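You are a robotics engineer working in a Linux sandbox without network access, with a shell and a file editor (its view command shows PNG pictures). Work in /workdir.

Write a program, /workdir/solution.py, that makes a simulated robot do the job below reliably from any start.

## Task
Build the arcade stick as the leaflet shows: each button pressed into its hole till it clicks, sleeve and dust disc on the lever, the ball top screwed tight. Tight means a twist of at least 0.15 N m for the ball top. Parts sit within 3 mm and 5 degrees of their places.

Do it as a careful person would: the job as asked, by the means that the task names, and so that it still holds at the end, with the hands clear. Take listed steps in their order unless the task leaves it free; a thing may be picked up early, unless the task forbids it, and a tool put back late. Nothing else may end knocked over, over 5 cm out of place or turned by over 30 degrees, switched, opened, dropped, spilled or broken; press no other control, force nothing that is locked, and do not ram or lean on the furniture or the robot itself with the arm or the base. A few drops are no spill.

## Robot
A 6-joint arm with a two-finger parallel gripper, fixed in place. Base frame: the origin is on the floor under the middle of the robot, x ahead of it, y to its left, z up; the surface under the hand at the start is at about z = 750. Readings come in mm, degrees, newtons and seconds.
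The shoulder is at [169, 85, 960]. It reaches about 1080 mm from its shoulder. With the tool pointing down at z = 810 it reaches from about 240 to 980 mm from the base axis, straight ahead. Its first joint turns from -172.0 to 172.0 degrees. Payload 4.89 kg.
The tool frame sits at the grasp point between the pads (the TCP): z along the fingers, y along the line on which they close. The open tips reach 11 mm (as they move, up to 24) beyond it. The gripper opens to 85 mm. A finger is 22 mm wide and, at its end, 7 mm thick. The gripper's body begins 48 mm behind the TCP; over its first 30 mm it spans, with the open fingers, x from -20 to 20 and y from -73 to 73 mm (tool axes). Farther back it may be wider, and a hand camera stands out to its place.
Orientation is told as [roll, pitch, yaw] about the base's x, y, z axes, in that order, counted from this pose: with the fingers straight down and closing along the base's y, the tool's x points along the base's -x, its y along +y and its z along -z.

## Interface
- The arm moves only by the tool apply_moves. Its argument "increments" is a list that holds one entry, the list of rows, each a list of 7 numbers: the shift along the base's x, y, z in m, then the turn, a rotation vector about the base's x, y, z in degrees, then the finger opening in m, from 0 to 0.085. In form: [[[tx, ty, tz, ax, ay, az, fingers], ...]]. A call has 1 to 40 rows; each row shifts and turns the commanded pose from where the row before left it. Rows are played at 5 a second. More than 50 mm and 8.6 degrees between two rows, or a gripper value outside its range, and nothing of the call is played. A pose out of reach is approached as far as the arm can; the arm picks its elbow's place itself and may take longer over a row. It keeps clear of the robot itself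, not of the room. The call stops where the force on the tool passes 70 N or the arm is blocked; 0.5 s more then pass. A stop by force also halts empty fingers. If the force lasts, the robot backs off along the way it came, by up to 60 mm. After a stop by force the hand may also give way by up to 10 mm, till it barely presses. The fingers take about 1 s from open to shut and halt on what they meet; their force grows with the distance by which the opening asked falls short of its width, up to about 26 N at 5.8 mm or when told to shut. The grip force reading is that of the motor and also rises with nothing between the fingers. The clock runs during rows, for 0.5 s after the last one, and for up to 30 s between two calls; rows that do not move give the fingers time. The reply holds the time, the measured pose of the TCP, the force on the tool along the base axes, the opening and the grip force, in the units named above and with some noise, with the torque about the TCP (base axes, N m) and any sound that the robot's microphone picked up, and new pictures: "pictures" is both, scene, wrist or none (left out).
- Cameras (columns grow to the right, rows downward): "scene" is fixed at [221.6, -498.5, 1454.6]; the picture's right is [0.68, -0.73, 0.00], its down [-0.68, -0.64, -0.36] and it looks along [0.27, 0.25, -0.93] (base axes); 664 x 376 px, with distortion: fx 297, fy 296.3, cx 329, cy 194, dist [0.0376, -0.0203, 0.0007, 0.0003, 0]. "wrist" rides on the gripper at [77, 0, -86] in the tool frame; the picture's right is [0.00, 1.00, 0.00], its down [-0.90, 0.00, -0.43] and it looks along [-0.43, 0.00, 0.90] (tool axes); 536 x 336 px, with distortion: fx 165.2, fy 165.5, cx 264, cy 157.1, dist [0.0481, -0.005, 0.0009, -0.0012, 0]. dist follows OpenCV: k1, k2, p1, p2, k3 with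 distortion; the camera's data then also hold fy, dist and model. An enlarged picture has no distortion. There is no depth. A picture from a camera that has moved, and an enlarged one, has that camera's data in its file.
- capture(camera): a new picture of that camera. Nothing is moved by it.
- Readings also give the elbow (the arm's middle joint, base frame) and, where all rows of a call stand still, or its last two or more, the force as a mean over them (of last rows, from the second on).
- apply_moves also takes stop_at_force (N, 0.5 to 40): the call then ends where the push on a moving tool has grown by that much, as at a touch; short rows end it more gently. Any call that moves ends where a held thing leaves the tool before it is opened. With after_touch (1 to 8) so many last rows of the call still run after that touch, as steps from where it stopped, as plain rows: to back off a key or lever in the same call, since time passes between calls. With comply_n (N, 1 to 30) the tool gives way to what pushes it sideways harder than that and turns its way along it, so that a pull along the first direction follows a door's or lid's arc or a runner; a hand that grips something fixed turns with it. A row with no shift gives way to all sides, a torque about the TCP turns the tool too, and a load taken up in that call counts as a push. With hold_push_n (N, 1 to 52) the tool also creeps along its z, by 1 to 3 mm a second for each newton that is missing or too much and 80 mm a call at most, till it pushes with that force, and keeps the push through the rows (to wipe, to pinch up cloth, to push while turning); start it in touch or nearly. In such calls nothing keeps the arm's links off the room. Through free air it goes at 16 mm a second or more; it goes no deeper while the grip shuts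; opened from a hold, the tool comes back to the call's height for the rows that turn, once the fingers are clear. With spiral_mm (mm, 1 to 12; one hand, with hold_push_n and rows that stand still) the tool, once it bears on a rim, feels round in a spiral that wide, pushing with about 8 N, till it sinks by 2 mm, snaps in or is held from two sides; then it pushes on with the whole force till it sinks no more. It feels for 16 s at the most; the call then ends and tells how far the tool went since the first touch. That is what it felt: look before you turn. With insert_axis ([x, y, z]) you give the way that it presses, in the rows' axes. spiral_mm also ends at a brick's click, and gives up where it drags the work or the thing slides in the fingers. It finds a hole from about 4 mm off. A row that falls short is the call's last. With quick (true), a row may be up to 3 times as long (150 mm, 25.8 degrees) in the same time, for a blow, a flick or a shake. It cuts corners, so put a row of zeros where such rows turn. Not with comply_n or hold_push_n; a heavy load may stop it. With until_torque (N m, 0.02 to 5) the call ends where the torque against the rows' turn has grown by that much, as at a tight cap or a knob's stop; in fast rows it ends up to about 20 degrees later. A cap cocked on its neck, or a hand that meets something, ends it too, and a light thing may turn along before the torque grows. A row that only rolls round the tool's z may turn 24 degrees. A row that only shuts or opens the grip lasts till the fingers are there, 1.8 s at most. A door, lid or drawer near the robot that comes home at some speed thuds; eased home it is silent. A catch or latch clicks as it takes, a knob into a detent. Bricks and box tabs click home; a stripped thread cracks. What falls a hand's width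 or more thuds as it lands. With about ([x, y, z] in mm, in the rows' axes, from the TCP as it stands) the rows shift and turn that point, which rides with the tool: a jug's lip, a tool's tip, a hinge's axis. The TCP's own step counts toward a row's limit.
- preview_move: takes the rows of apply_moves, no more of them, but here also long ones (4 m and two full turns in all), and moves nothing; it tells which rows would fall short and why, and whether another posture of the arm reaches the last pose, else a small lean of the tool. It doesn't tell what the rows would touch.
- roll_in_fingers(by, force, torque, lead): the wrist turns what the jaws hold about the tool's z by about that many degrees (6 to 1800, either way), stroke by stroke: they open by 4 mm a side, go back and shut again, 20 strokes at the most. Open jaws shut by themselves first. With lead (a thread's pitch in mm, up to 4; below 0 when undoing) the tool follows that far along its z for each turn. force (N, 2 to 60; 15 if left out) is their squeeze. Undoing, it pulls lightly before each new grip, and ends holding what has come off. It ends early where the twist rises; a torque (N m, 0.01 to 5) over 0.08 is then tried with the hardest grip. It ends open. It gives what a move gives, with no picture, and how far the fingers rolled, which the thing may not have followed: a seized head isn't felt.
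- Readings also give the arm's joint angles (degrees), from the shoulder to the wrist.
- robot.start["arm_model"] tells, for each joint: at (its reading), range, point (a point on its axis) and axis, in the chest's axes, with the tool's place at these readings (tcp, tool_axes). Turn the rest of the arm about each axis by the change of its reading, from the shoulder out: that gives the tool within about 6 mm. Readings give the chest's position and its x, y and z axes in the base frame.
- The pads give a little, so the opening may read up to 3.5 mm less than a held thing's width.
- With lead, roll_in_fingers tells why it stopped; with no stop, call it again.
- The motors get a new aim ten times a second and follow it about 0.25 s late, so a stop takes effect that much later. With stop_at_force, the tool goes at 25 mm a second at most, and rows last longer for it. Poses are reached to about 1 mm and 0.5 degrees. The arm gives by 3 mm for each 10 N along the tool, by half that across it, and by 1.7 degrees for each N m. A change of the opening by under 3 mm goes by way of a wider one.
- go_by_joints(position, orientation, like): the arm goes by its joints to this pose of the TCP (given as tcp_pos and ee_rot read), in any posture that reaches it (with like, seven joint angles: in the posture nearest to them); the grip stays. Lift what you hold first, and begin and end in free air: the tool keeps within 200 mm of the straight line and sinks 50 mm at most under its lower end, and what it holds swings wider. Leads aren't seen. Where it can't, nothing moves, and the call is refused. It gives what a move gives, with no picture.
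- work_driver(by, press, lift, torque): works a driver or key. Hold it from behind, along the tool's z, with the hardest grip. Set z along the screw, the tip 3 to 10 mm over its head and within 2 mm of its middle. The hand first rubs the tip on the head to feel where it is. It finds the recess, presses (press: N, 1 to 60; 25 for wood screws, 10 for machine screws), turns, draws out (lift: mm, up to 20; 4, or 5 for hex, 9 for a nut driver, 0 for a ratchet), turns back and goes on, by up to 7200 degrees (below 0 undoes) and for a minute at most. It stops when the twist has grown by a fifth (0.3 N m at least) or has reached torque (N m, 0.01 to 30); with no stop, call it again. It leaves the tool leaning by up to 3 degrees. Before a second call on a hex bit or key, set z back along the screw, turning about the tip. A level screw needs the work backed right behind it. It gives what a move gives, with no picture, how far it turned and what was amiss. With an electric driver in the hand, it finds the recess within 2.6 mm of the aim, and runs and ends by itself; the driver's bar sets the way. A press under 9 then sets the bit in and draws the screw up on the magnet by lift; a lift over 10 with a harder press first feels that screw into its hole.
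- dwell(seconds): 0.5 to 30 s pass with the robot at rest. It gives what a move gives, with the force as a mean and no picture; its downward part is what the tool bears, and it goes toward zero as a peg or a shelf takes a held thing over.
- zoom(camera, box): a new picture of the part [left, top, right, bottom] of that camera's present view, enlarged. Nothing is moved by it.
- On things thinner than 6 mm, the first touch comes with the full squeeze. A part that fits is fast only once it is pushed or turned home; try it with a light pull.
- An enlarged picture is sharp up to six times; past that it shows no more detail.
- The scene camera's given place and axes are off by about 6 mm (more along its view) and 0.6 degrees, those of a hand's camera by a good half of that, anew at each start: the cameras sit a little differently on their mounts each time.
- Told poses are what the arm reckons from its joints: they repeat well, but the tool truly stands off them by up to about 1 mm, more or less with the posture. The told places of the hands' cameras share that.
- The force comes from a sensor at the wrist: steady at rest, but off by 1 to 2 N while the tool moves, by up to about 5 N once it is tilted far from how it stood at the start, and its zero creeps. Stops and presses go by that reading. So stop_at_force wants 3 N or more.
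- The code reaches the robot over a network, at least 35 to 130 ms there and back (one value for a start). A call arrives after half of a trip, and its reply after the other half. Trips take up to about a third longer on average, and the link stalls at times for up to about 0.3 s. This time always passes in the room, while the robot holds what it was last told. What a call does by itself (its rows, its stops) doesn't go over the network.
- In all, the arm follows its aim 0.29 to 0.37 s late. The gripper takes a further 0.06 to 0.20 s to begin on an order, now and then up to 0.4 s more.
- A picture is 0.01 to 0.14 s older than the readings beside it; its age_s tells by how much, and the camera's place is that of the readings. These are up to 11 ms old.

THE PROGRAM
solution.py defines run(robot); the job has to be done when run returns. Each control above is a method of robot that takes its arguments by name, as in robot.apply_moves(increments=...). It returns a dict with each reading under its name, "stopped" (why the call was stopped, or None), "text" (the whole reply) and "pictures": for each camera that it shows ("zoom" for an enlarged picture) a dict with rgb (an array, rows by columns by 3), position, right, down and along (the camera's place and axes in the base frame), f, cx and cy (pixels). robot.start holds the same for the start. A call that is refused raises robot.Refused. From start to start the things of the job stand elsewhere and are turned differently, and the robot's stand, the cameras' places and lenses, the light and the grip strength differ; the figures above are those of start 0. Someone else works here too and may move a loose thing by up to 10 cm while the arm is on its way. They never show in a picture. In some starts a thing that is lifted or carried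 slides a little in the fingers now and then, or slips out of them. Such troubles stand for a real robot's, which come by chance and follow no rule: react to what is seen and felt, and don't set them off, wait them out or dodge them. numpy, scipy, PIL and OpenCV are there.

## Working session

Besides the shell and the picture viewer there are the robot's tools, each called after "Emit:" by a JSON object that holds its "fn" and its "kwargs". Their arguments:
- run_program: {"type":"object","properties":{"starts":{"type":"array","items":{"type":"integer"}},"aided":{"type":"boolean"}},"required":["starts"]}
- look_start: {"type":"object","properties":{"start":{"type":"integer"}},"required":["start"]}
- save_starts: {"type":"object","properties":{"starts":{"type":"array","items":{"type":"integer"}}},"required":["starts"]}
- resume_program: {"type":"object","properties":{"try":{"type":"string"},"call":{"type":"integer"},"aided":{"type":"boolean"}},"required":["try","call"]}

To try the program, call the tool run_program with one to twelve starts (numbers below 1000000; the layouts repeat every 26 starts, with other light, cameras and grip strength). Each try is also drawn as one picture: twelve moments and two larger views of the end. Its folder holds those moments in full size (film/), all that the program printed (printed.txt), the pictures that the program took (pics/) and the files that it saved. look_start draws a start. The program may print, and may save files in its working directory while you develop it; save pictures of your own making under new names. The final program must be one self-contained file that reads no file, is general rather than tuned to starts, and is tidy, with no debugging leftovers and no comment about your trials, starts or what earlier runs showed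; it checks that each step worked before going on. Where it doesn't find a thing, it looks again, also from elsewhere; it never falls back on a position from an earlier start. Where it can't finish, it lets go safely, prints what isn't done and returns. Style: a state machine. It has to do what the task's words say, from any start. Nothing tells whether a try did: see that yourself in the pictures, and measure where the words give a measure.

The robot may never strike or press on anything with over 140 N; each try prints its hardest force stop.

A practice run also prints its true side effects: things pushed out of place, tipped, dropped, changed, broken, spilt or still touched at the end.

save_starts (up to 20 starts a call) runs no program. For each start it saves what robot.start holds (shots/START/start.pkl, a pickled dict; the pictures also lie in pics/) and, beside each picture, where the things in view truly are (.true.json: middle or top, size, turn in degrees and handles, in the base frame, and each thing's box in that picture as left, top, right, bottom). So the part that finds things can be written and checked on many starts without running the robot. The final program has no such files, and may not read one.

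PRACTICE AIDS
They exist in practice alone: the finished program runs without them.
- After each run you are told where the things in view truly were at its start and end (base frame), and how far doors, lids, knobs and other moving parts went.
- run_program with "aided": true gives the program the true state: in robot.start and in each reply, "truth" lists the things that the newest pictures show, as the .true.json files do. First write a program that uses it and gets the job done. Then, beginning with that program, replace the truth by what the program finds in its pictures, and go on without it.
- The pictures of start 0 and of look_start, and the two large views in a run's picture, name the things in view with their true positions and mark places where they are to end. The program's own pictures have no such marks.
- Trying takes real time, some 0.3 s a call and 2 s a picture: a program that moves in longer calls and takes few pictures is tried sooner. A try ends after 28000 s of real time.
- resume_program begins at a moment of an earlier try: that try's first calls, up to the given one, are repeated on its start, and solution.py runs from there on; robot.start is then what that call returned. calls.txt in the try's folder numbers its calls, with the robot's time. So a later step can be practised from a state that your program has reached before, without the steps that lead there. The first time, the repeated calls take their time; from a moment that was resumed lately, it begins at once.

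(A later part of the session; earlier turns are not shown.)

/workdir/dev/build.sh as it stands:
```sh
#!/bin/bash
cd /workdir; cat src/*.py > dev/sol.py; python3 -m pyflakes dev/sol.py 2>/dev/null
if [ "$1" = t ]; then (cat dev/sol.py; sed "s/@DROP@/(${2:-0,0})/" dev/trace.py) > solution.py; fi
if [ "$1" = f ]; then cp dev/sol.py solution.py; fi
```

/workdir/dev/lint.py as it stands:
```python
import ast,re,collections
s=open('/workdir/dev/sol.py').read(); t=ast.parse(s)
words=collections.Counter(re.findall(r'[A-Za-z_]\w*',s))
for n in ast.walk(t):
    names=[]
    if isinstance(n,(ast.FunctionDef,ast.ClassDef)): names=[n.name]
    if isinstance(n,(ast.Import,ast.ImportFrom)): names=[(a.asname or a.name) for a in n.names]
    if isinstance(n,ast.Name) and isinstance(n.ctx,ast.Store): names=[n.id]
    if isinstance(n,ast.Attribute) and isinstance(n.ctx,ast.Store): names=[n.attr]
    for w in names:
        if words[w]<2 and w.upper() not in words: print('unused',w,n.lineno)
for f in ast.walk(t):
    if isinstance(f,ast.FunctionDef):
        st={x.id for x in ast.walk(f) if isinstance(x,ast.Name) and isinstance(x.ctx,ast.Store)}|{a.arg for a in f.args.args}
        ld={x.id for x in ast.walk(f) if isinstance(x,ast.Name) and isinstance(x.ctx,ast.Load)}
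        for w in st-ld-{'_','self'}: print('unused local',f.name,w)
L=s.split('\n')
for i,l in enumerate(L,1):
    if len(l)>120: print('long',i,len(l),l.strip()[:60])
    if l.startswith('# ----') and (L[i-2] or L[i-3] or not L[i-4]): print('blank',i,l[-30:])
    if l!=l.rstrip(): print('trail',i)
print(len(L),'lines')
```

```bash
cd /workdir && cat src/d_case.py src/f_plan.py
```

```text
# ---------------------------------------------------------------- edges in pictures

@dataclass
class Edges:
    """Where a picture shows the lines that pass through some model points."""
    pixels: np.ndarray
    normals: np.ndarray
    found: np.ndarray

    def misses(self, view, points):
        return np.sum((view.project(points) - self.pixels) * self.normals, -1)[self.found]


def find_edges(view, points, across, along, reach, kind):
    """Searches across model lines for a thin dark "line", a "rise" in brightness, or "any" change of colour."""
    pixels = view.project(points)
    tangents = unit(view.project(points + 0.1 * along) - pixels)
    normals = tangents[:, ::-1] * [1, -1]
    normals *= np.sign(np.sum((view.project(points + 0.1 * across) - pixels) * normals, -1, keepdims=True) + 1e-9)
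    scale = view.pixel_size(points.mean(0))
    steps = np.arange(-int(2 * reach / scale) - 10, int(2 * reach / scale) + 11) / 2
    lines = pixels[:, None] + steps[:, None] * normals[:, None]
    strips = np.mean([sample(view.rgb, lines + side * tangents[:, None]) for side in (-2, -1, 0, 1, 2)], 0)
    strips = (strips + 12) / (strips.mean(1, keepdims=True) + 12) if kind == "any" else np.log(strips + 12)
    if kind == "line":
        grey = gaussian_filter1d(strips.mean(2), 1.5, axis=1)
        flank = int(np.clip(round(1.6 / scale), 4, 9))
        depth = np.minimum(np.roll(grey, flank, 1), np.roll(grey, -flank, 1)) - grey
        response = np.where(depth > 0.01, gaussian_filter1d(grey, 1.5, axis=1, order=2), 0) * 12
    elif kind == "rise":
        response = gaussian_filter1d(strips.min(2), 2.5, axis=1, order=1) * 2
    else:
        response = np.linalg.norm(gaussian_filter1d(strips, 2.2, axis=1, order=1), axis=2) * 4
    peaks = (response >= np.roll(response, 1, 1)) & (response >= np.roll(response, -1, 1))
    peaks &= np.abs(steps) <= reach / scale
    nearness = np.exp(-0.7 * (steps * scale / reach) ** 2)
    best = np.argmax(np.where(peaks, np.minimum(response, 0.6) * nearness, -1), 1).clip(1, len(steps) - 2)
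    left, top, right = (response[np.arange(len(best)), best + i] for i in (-1, 0, 1))
    shift = steps[best] + 0.25 * np.clip((right - left) / np.maximum(2 * top - left - right, 1e-6), -1, 1)
    hits = pixels + shift[:, None] * normals
    return Edges(hits, normals, peaks.any(1) & (top > 0.035) & view.shows(hits, 4))


def robust_fit(misses, values, tolerance, trust):
    """Finds values that make the misses (mm) small; misses far beyond the tolerance hardly count.

    The values are expected within about 1 of zero. Trust is the weight of all misses together against that.
    """
    steps = np.eye(len(values))
    for _ in range(6):
        miss = misses(values)
        slopes = np.stack([misses(values + 0.001 * step) - miss for step in steps]) / 0.001
        weighted = slopes * trust / max(len(miss), 1) / (1 + (miss / tolerance) ** 2)
        values = values - np.linalg.solve(weighted @ slopes.T + steps, weighted @ miss + values)
    return values


class Plan:
    """A picture laid flat on a level: a map of it from above."""

    def __init__(self, view, z, middle, half, cell):
        self.cell = cell
        xs, ys = (np.arange(m - h, m + h, cell) for m, h in zip(middle[:2], np.broadcast_to(half, 2)))
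        self.points = np.stack([*np.meshgrid(xs, ys), np.full((len(ys), len(xs)), z)], -1)
        pixels = view.project(self.points)
        self.seen = view.shows(pixels) & ((self.points - view.place) @ view.axes[2] > 1)
        blur = np.clip(0.45 * cell / max(view.pixel_size(at_height(middle, z)), 0.01), 0.4, 3.0)
        self.rgb = sample(cv2.GaussianBlur(view.rgb.astype(np.float32), (0, 0), blur), pixels)

    def slopes(self, image, blur):
        smooth = cv2.GaussianBlur(np.log(image + 12), (0, 0), blur)
        seen = self.seen if image.ndim == 2 else self.seen[..., None]
        return [np.gradient(smooth, axis=axis) * seen for axis in (1, 0)]

    def gather(self, fields, offsets, weights):
        """For each place, the mean of the weighted fields at the given offsets from it."""
        cells = np.rint(offsets[:, :2] / self.cell).astype(int)
        half = np.abs(cells).max()
        total = 0
        for image, weight in zip(fields, weights):
            kernel = np.zeros((2 * half + 1, 2 * half + 1), np.float32)
            np.add.at(kernel, (cells[:, 1] + half, cells[:, 0] + half), weight / len(cells))
            total = total + cv2.filter2D(image.astype(np.float32), -1, kernel, borderType=cv2.BORDER_CONSTANT)
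        return total


# ---------------------------------------------------------------- the case

def ring(middle, radius, count, height=0.0):
    """Points of a level circle and their outward directions, side by side."""
    outward = heading(np.arange(count) * 360.0 / count)
    return np.hstack([at_height(middle, height) + radius * outward, outward])


STRIPE = np.array([[x, STRIPE_Y, 0, 0, 1, 0] for x in np.arange(-112.0, 113, 4)])


def case_marks(filled, fine):
    """The panel's marks as (points and directions, kind of edge), with buttons in the first so many holes."""
    holes = list(zip(HOLES, HOLE_RADII))
    lever = ring(LEVER, LEVER_RING, 64)
    empty = [ring(place, radius + 2.5 * fine, 40) for place, radius in holes[filled:]]
    if not fine:
        rims = [ring(place, radius + 1.5, 40, 1.5) for place, radius in holes[2:filled]]
        return [(lever, "line"), (np.vstack(empty + rims + [STRIPE]), "rise")]
    marks = [(np.vstack(empty + [lever]), "line"), (STRIPE, "rise")]
    tops = [ring(place, radius - 2.8, 30, SEAT + 4.5) for place, radius in holes[:filled]]
    return marks + [(np.vstack(tops), "any")] if tops else marks


def on_case(pose, marks):
    """Takes marks to the base frame. A case's pose is x, y, the panel's z, and yaw."""
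    axes = turn(UP * pose[3])
    return pose[:3] + marks[:, :3] @ axes.T, marks[:, 3:] @ axes.T


def case_point(pose, place, height=0.0):
    return pose[:3] + turn(UP * pose[3]) @ at_height(place, height)


def case_block(pose):
    """The case as a box: its middle, axes and half sizes."""
    return case_point(pose, (0, 0), -CASE_HEIGHT / 2), turn(UP * pose[3]), np.r_[CASE_HALF, CASE_HEIGHT / 2 - 0.5]


def search_case(view, z, middle, half, filled):
    """The pose at which the pattern of holes fits a picture best, and how well (0 to 1)."""
    plan = Plan(view, z, middle, half, 2.5)
    dx, dy = plan.slopes(plan.rgb.min(2), 1.0)
    strength = np.hypot(dx, dy) + 0.05
    marks = case_marks(filled, fine=False)[1][0]
    best = (-1.0, None)
    for yaw in np.arange(0.0, 360.0, 3.0):
        offsets, outward = on_case(np.array([0, 0, 0, yaw]), marks)
        score = plan.gather([dx / strength, dy / strength], offsets, outward.T[:2])
        cell = np.unravel_index(score.argmax(), score.shape)
        if score[cell] > best[0]:
            best = (float(score[cell]), np.r_[plan.points[cell], yaw])
    return best


def case_edges(view, pose, filled, reach):
    sightings = []
    for marks, kind in case_marks(filled, fine=reach < 2):
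        points, across = on_case(pose, marks)
        edges = find_edges(view, points, across, np.cross(UP, across), reach, kind)
        edges.found &= ~view.hides(points + 3 * UP)
        sightings.append((marks, edges))
    return sightings


def case_misses(view, pose, sightings):
    return np.concatenate([edges.misses(view, on_case(pose, marks)[0]) for marks, edges in sightings])


def fit_case(view, guess, filled, height_play=0.7):
    """Refines the case's pose in a picture. Returns the pose, the marks seen and the share of them that agree."""
    scale, play = view.pixel_size(guess[:3]), np.array([10.0, 10.0, height_play, 5.0])
    values = np.zeros(4)
    for reach in (6.0, 3.0, 1.3, 0.9):
        sightings = case_edges(view, guess + play * values, filled, reach)
        values = robust_fit(lambda v: case_misses(view, guess + play * v, sightings) * scale, values, reach / 6, 1000)
    pose = guess + play * values
    points = on_case(pose, np.vstack([marks for marks, _ in sightings]))[0]
    shown = np.sum(view.shows(view.project(points), 4) & ~view.hides(points + 3 * UP))
    agreeing = np.sum(np.abs(case_misses(view, pose, sightings)) * scale < max(0.3, 0.5 * scale))
    return pose, sightings, agreeing / max(shown, 80)


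def calibrate(shots, pose):
    """The hand camera's mount error and the case's pose that explain all (view, marks seen), and the worst misfit."""
    def misses(values):
        for view, sightings in shots:
            view.correct(values[:6])
            yield case_misses(view, values[6:], sightings) * view.pixel_size(values[6:9])

    def doubts(values):
        return np.r_[values[:6] / [4, 4, 4, 0.5, 0.5, 0.5], (values[8] - TABLE_Z - CASE_HEIGHT) / 2]

    values = least_squares(lambda v: np.concatenate([*misses(v), doubts(v)]), np.r_[np.zeros(6), pose],
                           loss="soft_l1", f_scale=0.5).x
    return values[:6], values[6:], max(np.median(np.abs(miss)) for miss in misses(values))


# ---------------------------------------------------------------- keeping the hand clear

CAMERA_PLACE = np.array([77.0, 0.0, -86.0])


def hand_outline(opening):
    """Points on the outside of the fingers, the gripper, its camera and the wrist, in tool axes."""
    half, tip = opening / 2, tip_length(opening)
    finger = np.vstack([
        box_points([-11, -4, 4, 11], [half, half + 7.5], [tip, tip - 6]),
        box_points([-11, 0, 11], [half, half + 13], [tip - 14, tip - 26, tip - 38]),
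        box_points([-14, 0, 14], [half + 18, half + 31], [tip - 42]),
        box_points([-18, 18], [half + 30, max(half + 30, 66)], [-55, -75, -95])])
    round_parts = [heading(np.arange(0, 360, 30.0)) * radius + UP * z
                   for radius, z in ((38, -80), (38, -130), (42, -190), (45, -280))]
    return np.vstack([finger, finger * [1, -1, 1], box_points([-20, 20], [-20, 0, 20], [-48]),
                      box_points([-56], [-20, 20], [-78, -128]),
                      box_points([65, 82, 99], [-17, 0, 17], [-80, -120])] + round_parts)


@dataclass
class Grasp:
    """A way to take a part. A rough one is good only for moving it out of a tight place."""
    part: Part
    cost: float = np.inf
    axes: np.ndarray = None
    point: np.ndarray = None   # the part's middle in tool axes
    width: float = 0.0
    rough: bool = False

    @property
    def position(self):
        return self.part.middle - self.axes @ self.point


@dataclass
class Hold:
    """A held part's middle and axis in tool axes, and the tool's lean for setting it down, if it has to be."""
    point: np.ndarray
    axis: np.ndarray
    lean: float = None


def upright_lean(axis):
    """The lean of the tool at which an axis, given in tool axes, points up."""
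    return np.degrees(np.arctan2(-axis[..., 0], -axis[..., 2]))


def grip_level(part):
    """Where along its axis a part is gripped: a fallen one by the end that the fingers can get at."""
    if part.shape is SLEEVE and part.tilt > 45:
        return 6.0
    return 9 - part.shape.foot if part.tilt > 125 and part.kind in BUTTONS else 0.0


class Bench:
    """What is known of the work place, and the choice of hand poses that keep clear of it."""

    LEANS = (0, 8, -8, 15, -15, 22, -22, 29, -29, 36, -36, -43, -50)
    TURNS = np.arange(-180.0, 180.0, 10.0)

    def __init__(self, arm):
        self.arm = arm
        self.case = None
        self.parts = []
        self.done = 0
        self.area = []
        self.holder = None
        self.clutter = KDTree(np.zeros((0, 2)))
        self.bumps = []        # unseen things that the hand has met
        self.tried = []        # tool axes that have not worked out
        self.dismissed = []    # places where the part that is sought turned out not to be

    @property
    def panel(self):
        return self.case[2]

    @property
    def table(self):
        return self.panel - CASE_HEIGHT

    @property
    def carry_height(self):
        return self.panel + LEVER_HEIGHT + 52

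    @property
    def filled(self):
        return min(self.done, len(HOLES))

    def beside_case(self, points, margin):
        local = (points - self.case[:3]) @ turn(UP * self.case[3])
        return np.any(np.abs(local[..., :2]) > CASE_HALF + margin, -1)

    def floor(self, point):
        return self.table if self.beside_case(point, 0) else self.panel

    def seat(self, step):
        """Where the middle of a step's part has to end."""
        kind, place = STEPS[step]
        return case_point(self.case, place, dict(sleeve=SLEEVE.foot, disc=DISC.foot, ball=BALL_SEAT).get(kind, SEAT))

    def accounted_for(self, part):
        """Whether what looks like a part is a button that is already in, or a part that is known."""
        return (any(np.linalg.norm(part.middle - self.seat(step)) < 6 for step in range(self.filled))
                or any(np.linalg.norm(part.centre - other.centre) < 15 for other in self.parts))

    def plausible(self, part):
        """Whether a part can be believed. Round the work area stand leaflets with pictures of parts."""
        lowest, floor = part.middle[2] - part.shape.drop(part.tilt), self.floor(part.middle)
        unrest = max(abs(lowest - floor), np.min(np.abs(part.tilt - np.array(part.shape.tilts))) / 2)
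        if part.share < (0.43 if unrest < 2.5 else 0.53):
            return False
        if self.outside(part.centre) > 25:
            return unrest < 5
        gaps = np.linalg.norm([(part.centre - self.seat(step))[:2] for step in range(len(HOLES))], axis=1)
        if np.any(gaps[:self.filled] < 8):
            floor = self.panel + BUTTON_TOP
        elif np.any(gaps[self.filled:] < 20):
            floor = self.table
        return floor - 5 < lowest < self.panel + LEVER_HEIGHT + 5

    def settle(self, view, part):
        """Moves a part along the line of sight onto the table, the case or its holder, if it is nearly there."""
        lowest = self.floor(part.middle) + part.shape.drop(part.tilt)
        at_holder = self.holder is None or np.linalg.norm((part.middle - self.holder)[:2]) < 80
        level = min((lowest, lowest + at_holder * part.shape.holder), key=lambda z: abs(z - part.middle[2]))
        may_be_in_hole = part.kind in BUTTONS and not self.beside_case(part.middle, 0)
        if not (-4 if may_be_in_hole else -15) < part.middle[2] - level < 4:
            return part
        return replace(part, middle=view.on_level(view.project(part.middle), level))

    def outside(self, points):
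        """How far points lie outside the area between the robot, the case and the parts; walls may stand there."""
        corners = [case_point(self.case, CASE_HALF * side) for side in ((1, 1), (1, -1), (-1, 1), (-1, -1))]
        sides = ConvexHull(np.array(self.area + corners + [self.arm.shoulder])[:, :2]).equations
        return np.max(points[..., :2] @ sides[:, :2].T + sides[:, 2], -1)

    def table_grid(self, margin, spacing):
        """Places on the table round the parts."""
        spans = zip(np.min(self.area, 0)[:2] - margin, np.max(self.area, 0)[:2] + margin)
        return box_points(*(np.arange(low, high, spacing) for low, high in spans), [self.table])

    def note_clutter(self, views):
        """Notes where all pictures show something dark on the table: things that don't belong to the kit."""
        grid = self.table_grid(100, 5.0)
        brightest = np.zeros(len(grid))
        for view in views:
            light = view.rgb.max(2) / np.percentile(view.rgb.max(2), 60) + 0.01
            for points in (grid, grid + 22 * UP):
                pixels, sights = view.project(points), unit(points - view.place)
                seen = view.shows(pixels) & ~view.hides(points)
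                for part in self.parts:
                    seen &= np.linalg.norm(np.cross(part.centre - view.place, sights), axis=1) > 21
                columns, rows = np.rint(pixels[seen]).astype(int).T
                brightest[seen] = np.maximum(brightest[seen], light[rows, columns])
        dark = grid[(brightest > 0) & (brightest < 0.45), :2]
        self.clutter = KDTree(dark[KDTree(dark).query_ball_point(dark, 7.5, return_length=True) > 3])

    def posts(self, without):
        """All that stands up from the table and the case, as (place, radius, top)."""
        lever = SLEEVE.radius if self.done > len(HOLES) else SLEEVE.bore
        posts = [(case_point(self.case, LEVER), lever, self.panel + LEVER_HEIGHT)] + self.bumps
        for place, radius in zip(HOLES[:self.filled], HOLE_RADII):
            middle = case_point(self.case, place)
            posts += [(middle, radius + 1.5, self.panel + 3), (middle, radius - 2.6, self.panel + BUTTON_TOP)]
        return posts + [(part.centre, part.spread, part.middle[2] + part.shape.rise(part.tilt))
                        for part in self.parts if part is not without]

    def ground(self, points, margin, without=None):
        """The height of what stands under points, or within a margin of them."""
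        height = np.where(self.beside_case(points, margin), self.table, self.panel)
        for place, radius, top in self.posts(without):
            near = np.hypot(points[..., 0] - place[0], points[..., 1] - place[1]) < radius + margin
            height = np.where(near, np.maximum(height, top), height)
        return height

    def strain(self, positions, axes, opening, without=None):
        """How awkward tool poses are; infinite where they are out of reach or the hand would hit something."""
        lifted = np.c_[positions[:, :2], np.full(len(positions), self.carry_height)]
        usable = self.arm.reaches(positions, axes) & self.arm.reaches(lifted, axes)
        hand = hand_outline(opening)
        points = positions[usable, None] + hand @ axes[usable].transpose(0, 2, 1)
        heights = points[..., 2] - self.table
        room = np.maximum(np.minimum(18 + 0.45 * heights, 44), self.outside(without.centre) + 8 if without else 0)
        overhang = np.max(self.outside(points) - room, 1, initial=0)
        lowest = heights[:, hand[:, 2] < -15].min(1, initial=32)
        cost = (overhang / 12) ** 2 + (32 - lowest) / 3 + (self.arm.posture(positions, axes)[1][usable] / 150) ** 2
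        gaps = np.full(heights.shape, np.inf)
        gaps[heights < 30] = self.clutter.query(points[heights < 30, :2], distance_upper_bound=14)[0]
        cost += 2.5 * np.maximum(14 - gaps.min(1), 0)
        for margin, price in ((1.5, np.inf), (3.5, 6.0), (7.0, 1.5)):
            clash = np.any(points[..., 2] < self.ground(points, margin, without) + 0.4, 1)
            cost += np.where(clash, price, 0)
        costs = np.full(len(positions), np.inf)
        costs[usable] = cost
        return costs + sum(8 * np.exp(10 * (np.sum(axes * tried, (1, 2)) - 3)) for tried in self.tried)

    def blind(self, part, positions, axes):
        """Whether something stands between a part and the hand's camera, for tool poses."""
        sights = unit(positions + axes @ CAMERA_PLACE - part.centre)
        points = part.centre + sights[:, None] * np.arange(10.0, 120.0, 8.0)[:, None]
        return np.any(points[..., 2] < self.ground(points, 0, part), 1)

    def _improve(self, best, axes, costs, level, width, pad_spots, rough=False):
        """The better of a grasp and some others. A pad spot is (extra cost, offset, distance from the finger tips)."""
        part = best.part
        for price, offset, depth in pad_spots:
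            if costs.min() + price < best.cost:
                points = -level * part.axis @ axes
                points[:, 0] += offset
                points[:, 2] += tip_length(width) - depth
                positions = part.middle - np.einsum("nij,nj->ni", axes, points)
                total = costs + price + self.strain(positions, axes, width + GAP, part)
                total += 10 * self.blind(part, positions + HOVER * UP, axes)
                i = total.argmin()
                if total[i] < best.cost:
                    best = Grasp(part, total[i], axes[i], points[i], width, rough)
        return best

    def lies_flat(self, part):
        return part.shape is DISC and part.middle[2] - self.floor(part.middle) < 7

    def plan_grasp(self, part):
        """The best way to take a part so that it can then be stood upright, or as nearly so as the hand can lean."""
        shape, level, best = part.shape, grip_level(part), Grasp(part)
        yaws = bearing(part.axis) + np.arange(0.0, 360.0, 6.0)
        if self.lies_flat(part):
            # Only a finger's corner gets low enough for the rim of a flat disc.
            axes = attitudes(yaws, (36, -36, -43, -50))
            leans = upright_lean(UP @ axes)
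            costs = np.where(leans > 0, 0, 5 + leans / 10) + (20 * (part.axis @ axes)[:, 1]) ** 2
            return self._improve(best, axes, costs, -shape.foot, 2 * shape.radius, [(0, 11 * np.sign(leans), 0.0)])
        straight = shape is BALL and part.tilt < UPRIGHT and self.outside(part.middle) < 10
        axes = attitudes(yaws, (0,) if straight else self.LEANS)
        askew = np.abs(90 - angle_between(part.axis, axes[..., 1])) / (12 if shape is BALL else 3)
        axes, askew = axes[askew < 4], askew[askew < 4]
        now, later = upright_lean(UP @ axes), upright_lean(part.axis @ axes)
        feasible = self.limited(later)
        left = np.abs(later - feasible)
        costs = (now / 15) ** 2 + askew ** 2 + left / 3 + 15 * (left > max(22, part.tilt - 68))
        slant_now, slant_later = np.sin(np.radians([now, feasible]))
        offset, depth = 4.75 * (slant_now + slant_later), shape.grip_depth * (1 - 0.3 * np.abs(slant_now))
        best = self._improve(best, axes, costs, level, 2 * shape.radius_at(level), [
            (0, offset, depth), (3, offset, 0.6 * depth), (9, 6.5, 0.7 * depth), (9, -6.5, 0.7 * depth),
            (12, offset, 0.2 * depth)])
        if 45 < part.tilt < 135 and shape is not BALL:
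            axes = attitudes(yaws, (0, 15, -15, 29, -29))
            best = self._improve(best, axes, np.full(len(axes), 45.0), shape.ends.mean(), 2 * part.spread - 4, [
                (0, 0.0, 5.0), (3, 0.0, 2.0), (4, 6.5, 4.0), (4, -6.5, 4.0), (9, 8.0, 0.5), (9, -8.0, 0.5)], rough=True)
        return best

    def limited(self, lean):
        return np.clip(lean, min(self.LEANS), max(self.LEANS))

    def plan_setting(self, hold, target, opening, axes, turns=TURNS):
        """The best turn about the upright of the tool's axes for bringing a held point down to a target.

        Returns its cost, the axes, and how far over the target the point has to stay for the fingers to be clear.
        """
        axes = turn(UP * turns[:, None]) @ axes
        positions = target - axes @ hold
        points = positions[:, None] + hand_outline(opening) @ axes.transpose(0, 2, 1)
        lifts = np.max(self.ground(points, 3.6) + 1.5 - points[..., 2], 1, initial=0)
        costs = self.strain(positions + lifts[:, None] * UP, axes, opening) + lifts / 2 + np.abs(turns) / 200
        best = costs.argmin()
        return costs[best], axes[best], lifts[best]

    def plan_parking(self, kind, hold, opening, axes):
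        """The place and the tool's axes for setting a held part down so that it is easy to take again."""
        height, options = SHAPES[kind].drop(angle_between(axes @ hold.axis, UP)), []
        for rank, place in enumerate(self.free_places(6)):
            for sector in self.TURNS.reshape(-1, 3):
                cost, turned, _ = self.plan_setting(hold.point, place + height * UP, opening, axes, sector)
                options.append((cost + rank, place + height * UP, turned))
        options.sort(key=lambda option: option[0])
        least, best = np.inf, options[0][1:]
        for cost, place, turned in options[:40]:
            if cost + 5 < least:
                cost += min(self.plan_grasp(Part(kind, place, turned @ hold.axis)).cost, 100) / 2
                least, best = (cost, (place, turned)) if cost < least else (least, best)
        return best

    def turning_place(self, position, axes):
        """The nearest place on the way to the case where the hand has room to turn."""
        hub = at_height(self.case, position[2])
        for share in np.linspace(0, 1, 9):
            place = position + share * (hub - position)
            upright = attitude(self.arm.outward(place))
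            if self.outside(place) < -55 and self.arm.reaches(place + 30 * heading(self.arm.outward(place)), upright):
                break
        return place if self.arm.reaches(place, axes) else position

    def free_places(self, count):
        """Places on the table that lie well inside the work area and away from everything in it, best first."""
        grid = self.table_grid(0, 15.0)
        sides = ConvexHull(np.array(self.area)[:, :2]).equations
        room = np.minimum(-self.outside(grid), 45 - np.max(grid[:, :2] @ sides[:, :2].T + sides[:, 2], 1) * 3)
        for place, radius, _ in self.posts(None) + [(self.holder, 65.0, 0)] * (self.holder is not None):
            room = np.minimum(room, np.linalg.norm((grid - place)[:, :2], axis=1) - radius)
        local = np.abs((grid - self.case[:3]) @ turn(UP * self.case[3]))[:, :2]
        room = np.minimum(room, np.linalg.norm(np.maximum(local - CASE_HALF, 0), axis=1))
        room -= np.maximum(np.linalg.norm((grid - self.arm.shoulder)[:, :2], axis=1) - 680, 0) / 2
        for _ in range(count):
            place = grid[room.argmax()]
            room = np.where(np.linalg.norm(grid - place, axis=1) < 25, -np.inf, room)
            yield place
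```

```bash
cd /workdir && cat src/e_parts.py
```

```text
# ---------------------------------------------------------------- the loose parts

@dataclass(frozen=True)
class Shape:
    """A round part. Levels count along its axis from its middle, which is where it is gripped when it stands."""
    profile: tuple             # (radius, level) from bottom to top
    radius: float
    foot: float                # height of the middle when it stands
    grip_depth: float          # how far the finger tips reach past the middle
    tilts: tuple = (0,)        # the tilts at which it can rest
    bore: float = 0.0
    holder: float = 0.0        # how much higher it stands on the kit's holder

    @property
    def ends(self):
        return np.array([self.profile[0][1], self.profile[-1][1]] if self.profile else [0.0, 0.0])

    def rise(self, tilt):
        """How far its highest point is over its middle."""
        up, across = np.cos(np.radians(tilt)), np.sin(np.radians(tilt))
        return max((level * up + radius * across for radius, level in self.profile), default=self.radius)

    def drop(self, tilt):
        """How high its middle is over what it rests on."""
        return self.rise(180 - tilt) if self.profile else self.foot

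    def radius_at(self, levels):
        return np.interp(levels, *np.transpose(self.profile)[::-1], left=0, right=0) if self.profile else self.radius


def button_shape(radius, foot, grip_depth):
    corners = ((3.5, -foot), (1.85, 2 - foot), (1.85, -1.7), (0, -1.7), (0, 0.8), (1, 1.9), (3.9, 1.9), (4.1, 4.55))
    profile = tuple((radius - inset, level) for inset, level in corners) + ((0.0, BUTTON_TOP - SEAT),)
    return Shape(profile, radius, foot, grip_depth, tilts=(0, 85, 141, 180))


BUTTON = button_shape(16.5, foot=25.7, grip_depth=8.0)
SMALL_BUTTON = button_shape(13.5, foot=22.7, grip_depth=7.0)
SLEEVE = Shape(((6.75, -12.5), (6.75, 12.1)), 6.75, foot=12.5, grip_depth=5.0, tilts=(0, 90), bore=4.7, holder=5.0)
DISC = Shape(((18.95, -1.0), (18.95, 1.0)), 19.0, foot=1.0, grip_depth=5.0, bore=7.3, holder=13.0)
BALL = Shape((), 17.2, foot=16.2, grip_depth=9.0, holder=5.0)
SHAPES = dict(white=SMALL_BUTTON, red=BUTTON, yellow=BUTTON, green=BUTTON, blue=BUTTON,
              sleeve=SLEEVE, disc=DISC, ball=BALL)
COLOURS = dict(sleeve="black", disc="black", ball="red")
HUES = dict(red=2.0, yellow=46.0, green=137.0, blue=219.0)
BUTTONS = ("white", *HUES)
NEARLY_KNOWN = 10.0            # a part placed this well shows or hides the same edges as expected


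@dataclass(eq=False)
class Part:
    kind: str
    middle: np.ndarray
    axis: np.ndarray
    share: float = 1.0         # how much of its outline the pictures confirm

    @property
    def shape(self):
        return SHAPES[self.kind]

    @property
    def tilt(self):
        return angle_between(self.axis, UP)

    @property
    def centre(self):
        """The point half way between its ends."""
        return self.middle + self.shape.ends.mean() * self.axis

    @property
    def spread(self):
        """How far it reaches out from its centre, seen from above."""
        return np.hypot(self.shape.radius, np.ptp(self.shape.ends) / 2 * np.sin(np.radians(self.tilt)))


def square_to(axis):
    first = unit(np.cross(axis, UP if abs(axis[2]) < 0.9 else [1.0, 0.0, 0.0]))
    return first, np.cross(axis, first)


def directions(around, within, spacing):
    """Directions spread evenly up to some angle from a given one."""
    first, second = square_to(around)
    found = []
    for tilt in np.radians(np.arange(0, within + 0.1, spacing)):
        ways = heading(np.linspace(0, 360, int(360 * np.sin(tilt) / spacing) + 1, endpoint=False))
        found += list(np.cos(tilt) * around + np.sin(tilt) * ways[:, :2] @ [first, second])
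    return found


def circle(middle, axis, radius, spacing):
    """Points of a circle and its tangents there."""
    first, second = square_to(axis)
    angles = np.linspace(0, 2 * np.pi, int(2 * np.pi * radius / spacing), endpoint=False)[:, None]
    cos, sin = np.cos(angles), np.sin(angles)
    return middle + radius * (cos * first + sin * second), cos * second - sin * first


def outline(view, shape, middle, axis, spacing):
    """The edges that a part shows to a camera, as points and tangents."""
    sight = unit(view.place - middle)
    if shape is BALL:
        near = shape.radius / np.linalg.norm(view.place - middle)
        return circle(middle + sight * shape.radius * near, sight, shape.radius * np.sqrt(1 - near ** 2), spacing)
    apart = np.linalg.norm(np.diff(shape.profile, axis=0), axis=1) > min(1.6, 4 * view.pixel_size(middle))
    corners = [corner for corner, distinct in zip(shape.profile, np.r_[True, apart]) if distinct]
    corners += [(shape.bore, level) for level in shape.ends]
    lines = [circle(middle + level * axis, axis, radius, spacing) for radius, level in corners]
    side = np.cross(axis, sight)
    for (radius, bottom), (_, top) in zip(shape.profile, shape.profile[1:]):
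        levels = np.arange(bottom + 2, top - 1, spacing / max(np.linalg.norm(side), 0.01))[:, None]
        for sign in (-1, 1):
            lines.append((middle + levels * axis + sign * radius * unit(side), np.tile(axis, (len(levels), 1))))
    points, tangents = (np.vstack(part) for part in zip(*lines))
    onward = points[:, None] - middle + unit(view.place - points)[:, None] * np.geomspace(0.4, 36, 22)[:, None]
    levels = onward @ axis
    radii = np.linalg.norm(onward - levels[..., None] * axis, axis=-1)
    hidden = np.any((radii < shape.radius_at(levels) - 0.05) & (radii > shape.bore + 0.05), 1)
    return points[~hidden], tangents[~hidden]


def seen_outline(view, shape, middle, axis, spacing, placed=True):
    """A part's outline with weights and, as in the edge field, directions.

    All directions weigh alike, so that a straight edge cannot pass for the part. If its place is nearly known,
    what the fingers or the case hide is left out.
    """
    points, tangents = outline(view, shape, middle, axis, spacing)
    ways = -unit(view.project(points + 0.1 * tangents) - view.project(points)).dot([1, 1j]) ** 2
    weights = 1 / (1 + 0.9 * np.real(ways * ways.mean().conjugate()))
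    seen = ~view.hides(points) if placed else weights > 0
    return points[seen], tangents[seen], ways[seen], weights[seen] / max(weights[seen].sum(), 0.6 * weights.sum())


def match_outline(view, shape, middle, axis, reach, least):
    """Slides a part's outline over the picture. Returns the places where it fits, each with how well (0 to 1)."""
    points, _, ways, weights = seen_outline(view, shape, middle, axis, 1.5, reach <= NEARLY_KNOWN)
    centre = view.project(middle)
    if len(points) < 10 or not view.shows(centre, -40):
        return []
    offsets = np.rint(view.project(points) - centre).astype(int)
    half, span = np.abs(offsets).max(), int(reach / view.pixel_size(middle)) + 2
    corner = np.rint(centre).astype(int) - span - half
    size = 2 * (span + half) + 1
    kernel = np.zeros((2 * half + 1, 2 * half + 1), np.complex64)
    np.add.at(kernel, (offsets[:, 1] + half, offsets[:, 0] + half), ways * weights)
    crop = np.c_[np.eye(2), -corner]
    patch = cv2.warpAffine(as_channels(view.edge_field), crop, (size, size), flags=cv2.INTER_NEAREST)
    score = cv2.matchTemplate(patch, as_channels(kernel), cv2.TM_CCORR)
    rows, columns = np.nonzero((score >= least) & (score == maximum_filter(score, half)))
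    places = view.on_level(corner + half + np.c_[columns, rows], middle[2])
    return sorted(zip(score[rows, columns].tolist(), places), key=lambda match: -match[0])


def as_channels(image):
    return image.astype(np.complex64, copy=False)[..., None].view(np.float32)


def fit_outline(views, part, shifts, turns=(), reaches=(1.0, 0.6)):
    """Refines a part's pose. Shifts (mm) and turns (degrees) are the ways it may be off, each as long as is likely."""
    shifts, turns = np.reshape(shifts, (-1, 3)), np.reshape(turns, (-1, 3))
    scales = [view.pixel_size(part.middle) for view in views]
    values = np.zeros(len(shifts) + len(turns))

    def posed(values):
        return part.middle + values[:len(shifts)] @ shifts, turn(values[len(shifts):] @ turns)

    def misses(values):
        place, rotation = posed(values)
        return [edges.misses(view, place + local @ rotation.T) * scale
                for view, scale, (local, edges, _) in zip(views, scales, sightings)]

    for reach in reaches:
        place, rotation = posed(values)
        sightings = []
        for view, scale in zip(views, scales):
            points, tangents, _, weights = seen_outline(view, part.shape, place, rotation @ part.axis, 1.0)
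            if len(points) < 10 or not view.shows(view.project(place)):
                return replace(part, share=0.0)
            edges = find_edges(view, points, points - place, tangents, max(reach, 1.5 * scale), "any")
            sightings.append(((points - place) @ rotation, edges, weights[edges.found]))
        values = robust_fit(lambda v: np.concatenate(misses(v)), values, max(reach / 3, 0.5 * max(scales)), 150)
    place, rotation = posed(values)
    share = min(weights[np.abs(miss) < max(0.3, 0.8 * scale)].sum()
                for miss, scale, (_, _, weights) in zip(misses(values), scales, sightings))
    return Part(part.kind, place, rotation @ part.axis, share)


def kind_by_colour(view, part):
    """Which of the kit's parts of the same shape has the colour that a picture shows at a part's place, if any."""
    shape, sight, rings = part.shape, unit(view.place - part.middle), np.array([0.25, 0.45, 0.62])[:, None, None]
    if shape.profile and part.axis @ sight > 0.4:
        spokes = circle(0, part.axis, 1, 0.2)[0]
        spots = part.middle + shape.ends[1] * part.axis + spokes * (shape.bore + (shape.radius - shape.bore) * rings)
    else:
        spots = part.centre + shape.radius * (sight + circle(0, sight, 1, 0.2)[0] * rings)
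    spots = spots[:, ~view.hides(spots[-1])]
    if spots.shape[1] < 5:
        return None
    own = sample(view.rgb, view.project(spots)) + 1.0
    around = sample(view.rgb, view.project(circle(part.centre, sight, shape.radius + 16, 3.0)[0])[None]) + 1.0
    hue, saturation, _ = colorsys.rgb_to_hsv(*np.median(own, (0, 1)))
    grey = own.mean(2) / np.percentile(around.mean(2), 75)
    brightness, texture = np.median(grey), np.percentile(np.abs(np.diff(grey, axis=0)), 70)
    fits = {name: saturation > 0.35 and abs(wrap(360 * hue - known)) < 16 for name, known in HUES.items()}
    if texture < 0.28 * max(brightness, 1):
        fits.update(white=saturation < 0.2 and brightness > 0.45, black=saturation < 0.3 and brightness < 0.72)
    return next((kind for kind in SHAPES if SHAPES[kind] is shape and fits.get(COLOURS.get(kind, kind))), None)


def scan(view, kind, axis, level, wanted, least):
    """Where in a whole picture a part may be, at a given axis and height; a part's share is how well it fits."""
    tiles = box_points(np.arange(34.0, view.size[0], 67), np.arange(34.0, view.size[1], 67), [0])[:, :2]
    places = view.on_level(tiles, level)
    for place in places[(np.linalg.norm(places - view.place, axis=1) < 750) & wanted(places, 45)]:
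        reach = max(35 * view.pixel_size(place), NEARLY_KNOWN + 1)
        for score, middle in match_outline(view, SHAPES[kind], place, axis, reach, least):
            if wanted(middle, 0) and view.shows(view.project(middle), 8):
                yield Part(kind, middle, axis, score)


def sift(parts):
    """Keeps the likeliest of the parts seen at one place. A red button also fits the ball's plain outline."""
    kept = []
    for part in sorted(parts, key=lambda part: 0.35 * (part.shape is BALL) - part.share):
        if not any(overlap(part, other) for other in kept):
            kept.append(part)
    return kept


def overlap(part, other):
    return np.linalg.norm((part.centre - other.centre)[:2]) < part.shape.radius + other.shape.radius - 4


def find_standing(view, table, wanted):
    """The parts that a picture shows standing on the table or their holder."""
    parts = []
    for kind in ("red", "white", "sleeve", "disc", "ball"):
        shape = SHAPES[kind]
        level = table + shape.foot + shape.holder * (shape is DISC)
        for part in scan(view, kind, UP, level, wanted, 0.45):
            part.kind = kind_by_colour(view, part)
            if part.kind:
                depth = unit(view.place - part.middle) * (5.0 if shape.holder else 0.5)
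                part = fit_outline([view], part, [[5.0, 0, 0], [0, 5.0, 0], depth], reaches=(2.0, 1.0, 0.6))
                part.middle = view.on_level(view.project(part.middle), level)
                parts += [part] * bool(part.share > (0.7 if shape is BALL else 0.5))
    return sift(parts)


def find_leads(view, kind, floor, wanted, holes=False):
    """Where a picture may show a part that has come to rest on a floor, in any way that it can."""
    shape = SHAPES[kind]
    rests = [(turn(tilt * heading(yaw)) @ UP, shape.drop(tilt)) for tilt in shape.tilts
             for yaw in (np.arange(0.0, 360.0, 15.0) if 0 < tilt < 180 else [0.0])]
    least = 0.25 if COLOURS.get(kind, kind) in HUES else 0.3
    return [part for axis, height in rests + [(UP, 5.0)] * (holes and kind in BUTTONS)
            for part in scan(view, kind, axis, floor + height, wanted, least) if kind_by_colour(view, part) == kind]


def seen_twice(looks):
    """The parts that looks from different places agree on."""
    def agree(part, other):
        return part.kind == other.kind and np.linalg.norm(part.middle - other.middle) < 8

    return sift([part for look in looks for part in look
                 if any(agree(part, other) for another in looks if another is not look for other in another)])


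def crossing(views, places):
    """Where the lines of sight to a place seen in each picture cross, and by how much they miss each other."""
    if len(views) == 1:
        return places[0], 0.0
    rays = [unit(place - view.place) for view, place in zip(views, places)]
    across = [np.eye(3) - np.outer(ray, ray) for ray in rays]
    point = np.linalg.solve(sum(across) + 1e-6 * np.eye(3), sum(a @ place for a, place in zip(across, places)))
    return point, sum(np.linalg.norm(a @ (point - place)) for a, place in zip(across, places))


def best_pose(views, part, axes, reach):
    """The pose near a part's place, with one of some axes, that fits the pictures best."""
    best = replace(part, share=0.0)
    for axis in axes:
        middle = part.centre - part.shape.ends.mean() * axis
        matches = [match_outline(view, part.shape, middle, axis, reach, 0.15) for view in views]
        if all(matches):
            scores, places = zip(*(found[0] for found in matches))
            middle, miss = crossing(views, places)
            score = np.mean(scores) - max(miss - 1.5, 0) / 20
            if score > best.share and np.linalg.norm(middle - part.middle) < 80:
                best = Part(part.kind, middle, axis, score)
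    return best


def find_pose(views, part, within, reach):
    """Measures a part that is near a place, with its axis within some angle of the one it had."""
    within *= part.shape is not BALL
    part = best_pose(views, part, directions(part.axis, within, 7.5), reach)
    part = best_pose(views, part, directions(part.axis, min(within, 9), 3.0), 5.0)
    part = fit_outline(views, part, 3 * np.eye(3), np.multiply(square_to(part.axis), min(within, 3)))
    if part.shape.bore and part.tilt > 105:
        part.axis = -part.axis
    share = np.mean([fit_outline([view], part, 1.5 * np.eye(3)).share for view in views])
    kinds = {kind_by_colour(view, part) for view in views}
    # Glare may hide a part's colour; then the outline has to fit all the better.
    return replace(part, share=share if part.kind in kinds else share - 0.22 if kinds == {None} else 0.0)


def find_held(view, part, tool_axes):
    """Measures a held part that may have slid or swung between the fingers."""
    x, y, z = tool_axes.T
    best = replace(part, share=0.0)
    for angle in (0,) if part.shape is BALL else range(-24, 25, 3):
        for sunk in (0.0, 2.5, 5.0):
            axis = turn(angle * y) @ part.axis
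            for score, place in match_outline(view, part.shape, part.middle + sunk * z, axis, 8.0, 0.2)[:1]:
                score -= abs(angle) / 200 + sunk / 60 + abs((place - part.middle) @ x) / 40
                best = Part(part.kind, place, axis, score) if score > best.share else best
    play = 6 if np.linalg.norm(best.middle - part.middle) > 2.4 or angle_between(best.axis, part.axis) > 1 else 1
    return fit_outline([view], best, [1.5 * play * x, y, 0.7 * play * z], [0.5 * play * y], (0.7, 0.6, 0.5))


def find_thread(view, middle):
    """The ball's axis, away from the brass ring round its thread, if the picture shows that ring."""
    sight = unit(view.place - middle)
    first, second = square_to(sight)
    flat = box_points(np.arange(-1, 1.01, 0.03), np.arange(-1, 1.01, 0.03), [0])[:, :2]
    flat = flat[np.linalg.norm(flat, axis=1) < 0.95]
    ways = flat @ [first, second] + np.sqrt(1 - np.sum(flat ** 2, 1, keepdims=True)) * sight
    red, green, blue = np.moveaxis(cv2.GaussianBlur(view.rgb, (0, 0), 1.0), 2, 0)
    brass = ((green - blue > 0.25 * red) & (green > 0.62 * red) & (green < 0.95 * red)).astype(np.float32)
    across = unit(np.cross(ways, first + 0.01 * second))
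    angles = np.linspace(0, 2 * np.pi, 24, endpoint=False)[:, None, None]
    outward = np.cos(angles) * across + np.sin(angles) * np.cross(ways, across)
    ring_share, bore_share, shell_share = (
        sample(brass, view.project(middle + BALL.foot * ways + radius * outward)).mean(0) for radius in (3.8, 1.5, 6.2))
    score = ring_share - shell_share - 0.3 * bore_share
    best = score > max(score.max() - 0.1, 0.4)
    return -unit(ways[best].mean(0)) if best.any() else None
```

```bash
cd /workdir && python3 - <<'E'
p='src/c_view.py'
s=open(p).read().rstrip('\n')+'\n'
open(p,'w').write(s)
E
dev/build.sh f && python3 dev/lint.py && grep -n -i -E "open\(|pickle|truth|trial|start [0-9]|debug|\.save|imwrite" solution.py; grep -n "print(" solution.py; grep -n "#" solution.py | grep -v -- "-----"; cat dev/res.sh; ls runs | tail -5
```

```text
1799 lines
1259:            print(f"Not done: {describe(step)}.")
1779:                print(f"Not seen in the last look: {describe(step)}.")
21:# The case, in its own frame: x along it away from the lever, y towards the white buttons.
38:# The leaflet's steps: which part goes where.
269:        self.blocks = []       # what is known to be in the way: (middle, axes, half sizes)
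553:    profile: tuple             # (radius, level) from bottom to top
555:    foot: float                # height of the middle when it stands
556:    grip_depth: float          # how far the finger tips reach past the middle
557:    tilts: tuple = (0,)        # the tilts at which it can rest
559:    holder: float = 0.0        # how much higher it stands on the kit's holder
594:NEARLY_KNOWN = 10.0            # a part placed this well shows or hides the same edges as expected
602:    share: float = 1.0         # how much of its outline the pictures confirm
852:    # Glare may hide a part's colour; then the outline has to fit all the better.
915:    point: np.ndarray = None   # the part's middle in tool axes
958:        self.bumps = []        # unseen things that the hand has met
959:        self.tried = []        # tool axes that have not worked out
960:        self.dismissed = []    # places where the part that is sought turned out not to be
1116:            # Only a finger's corner gets low enough for the rim of a flat disc.
1220:# Views of the case for calibration: yaw, direction and size of the tilt, distance, and shift to the side.
1224:# How often a state may be entered for one step.
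1238:        self.case_fresh = False    # whether the case has just been found anew
1239:        self.plan = None           # how the present step's part is to be taken
1240:        self.hold = None           # how it is held
1241:        self.setting = None        # the tool's axes for fitting it, and how far over its seat it is let go
1242:        self.left_at = None        # where it was last, while it is neither held nor known to be anywhere
1261:    # ---- helpers
1302:            step = min(step, 12.0)    # if they slipped out at speed, they would roll far
1368:    # ---- finding things
1511:    # ---- taking a part
1637:    # ---- fitting a part
1756:    # ---- ends
#!/bin/bash
# res.sh RUN CALL STATE
cd /workdir; dev/build.sh t; sed "s/@RUN@/$1/;s/@N@/$2/;s/@STATE@/$3/" dev/x_resume.py >> solution.py
031_start166
031_start169
031_start170
031_start175
031_start176
```

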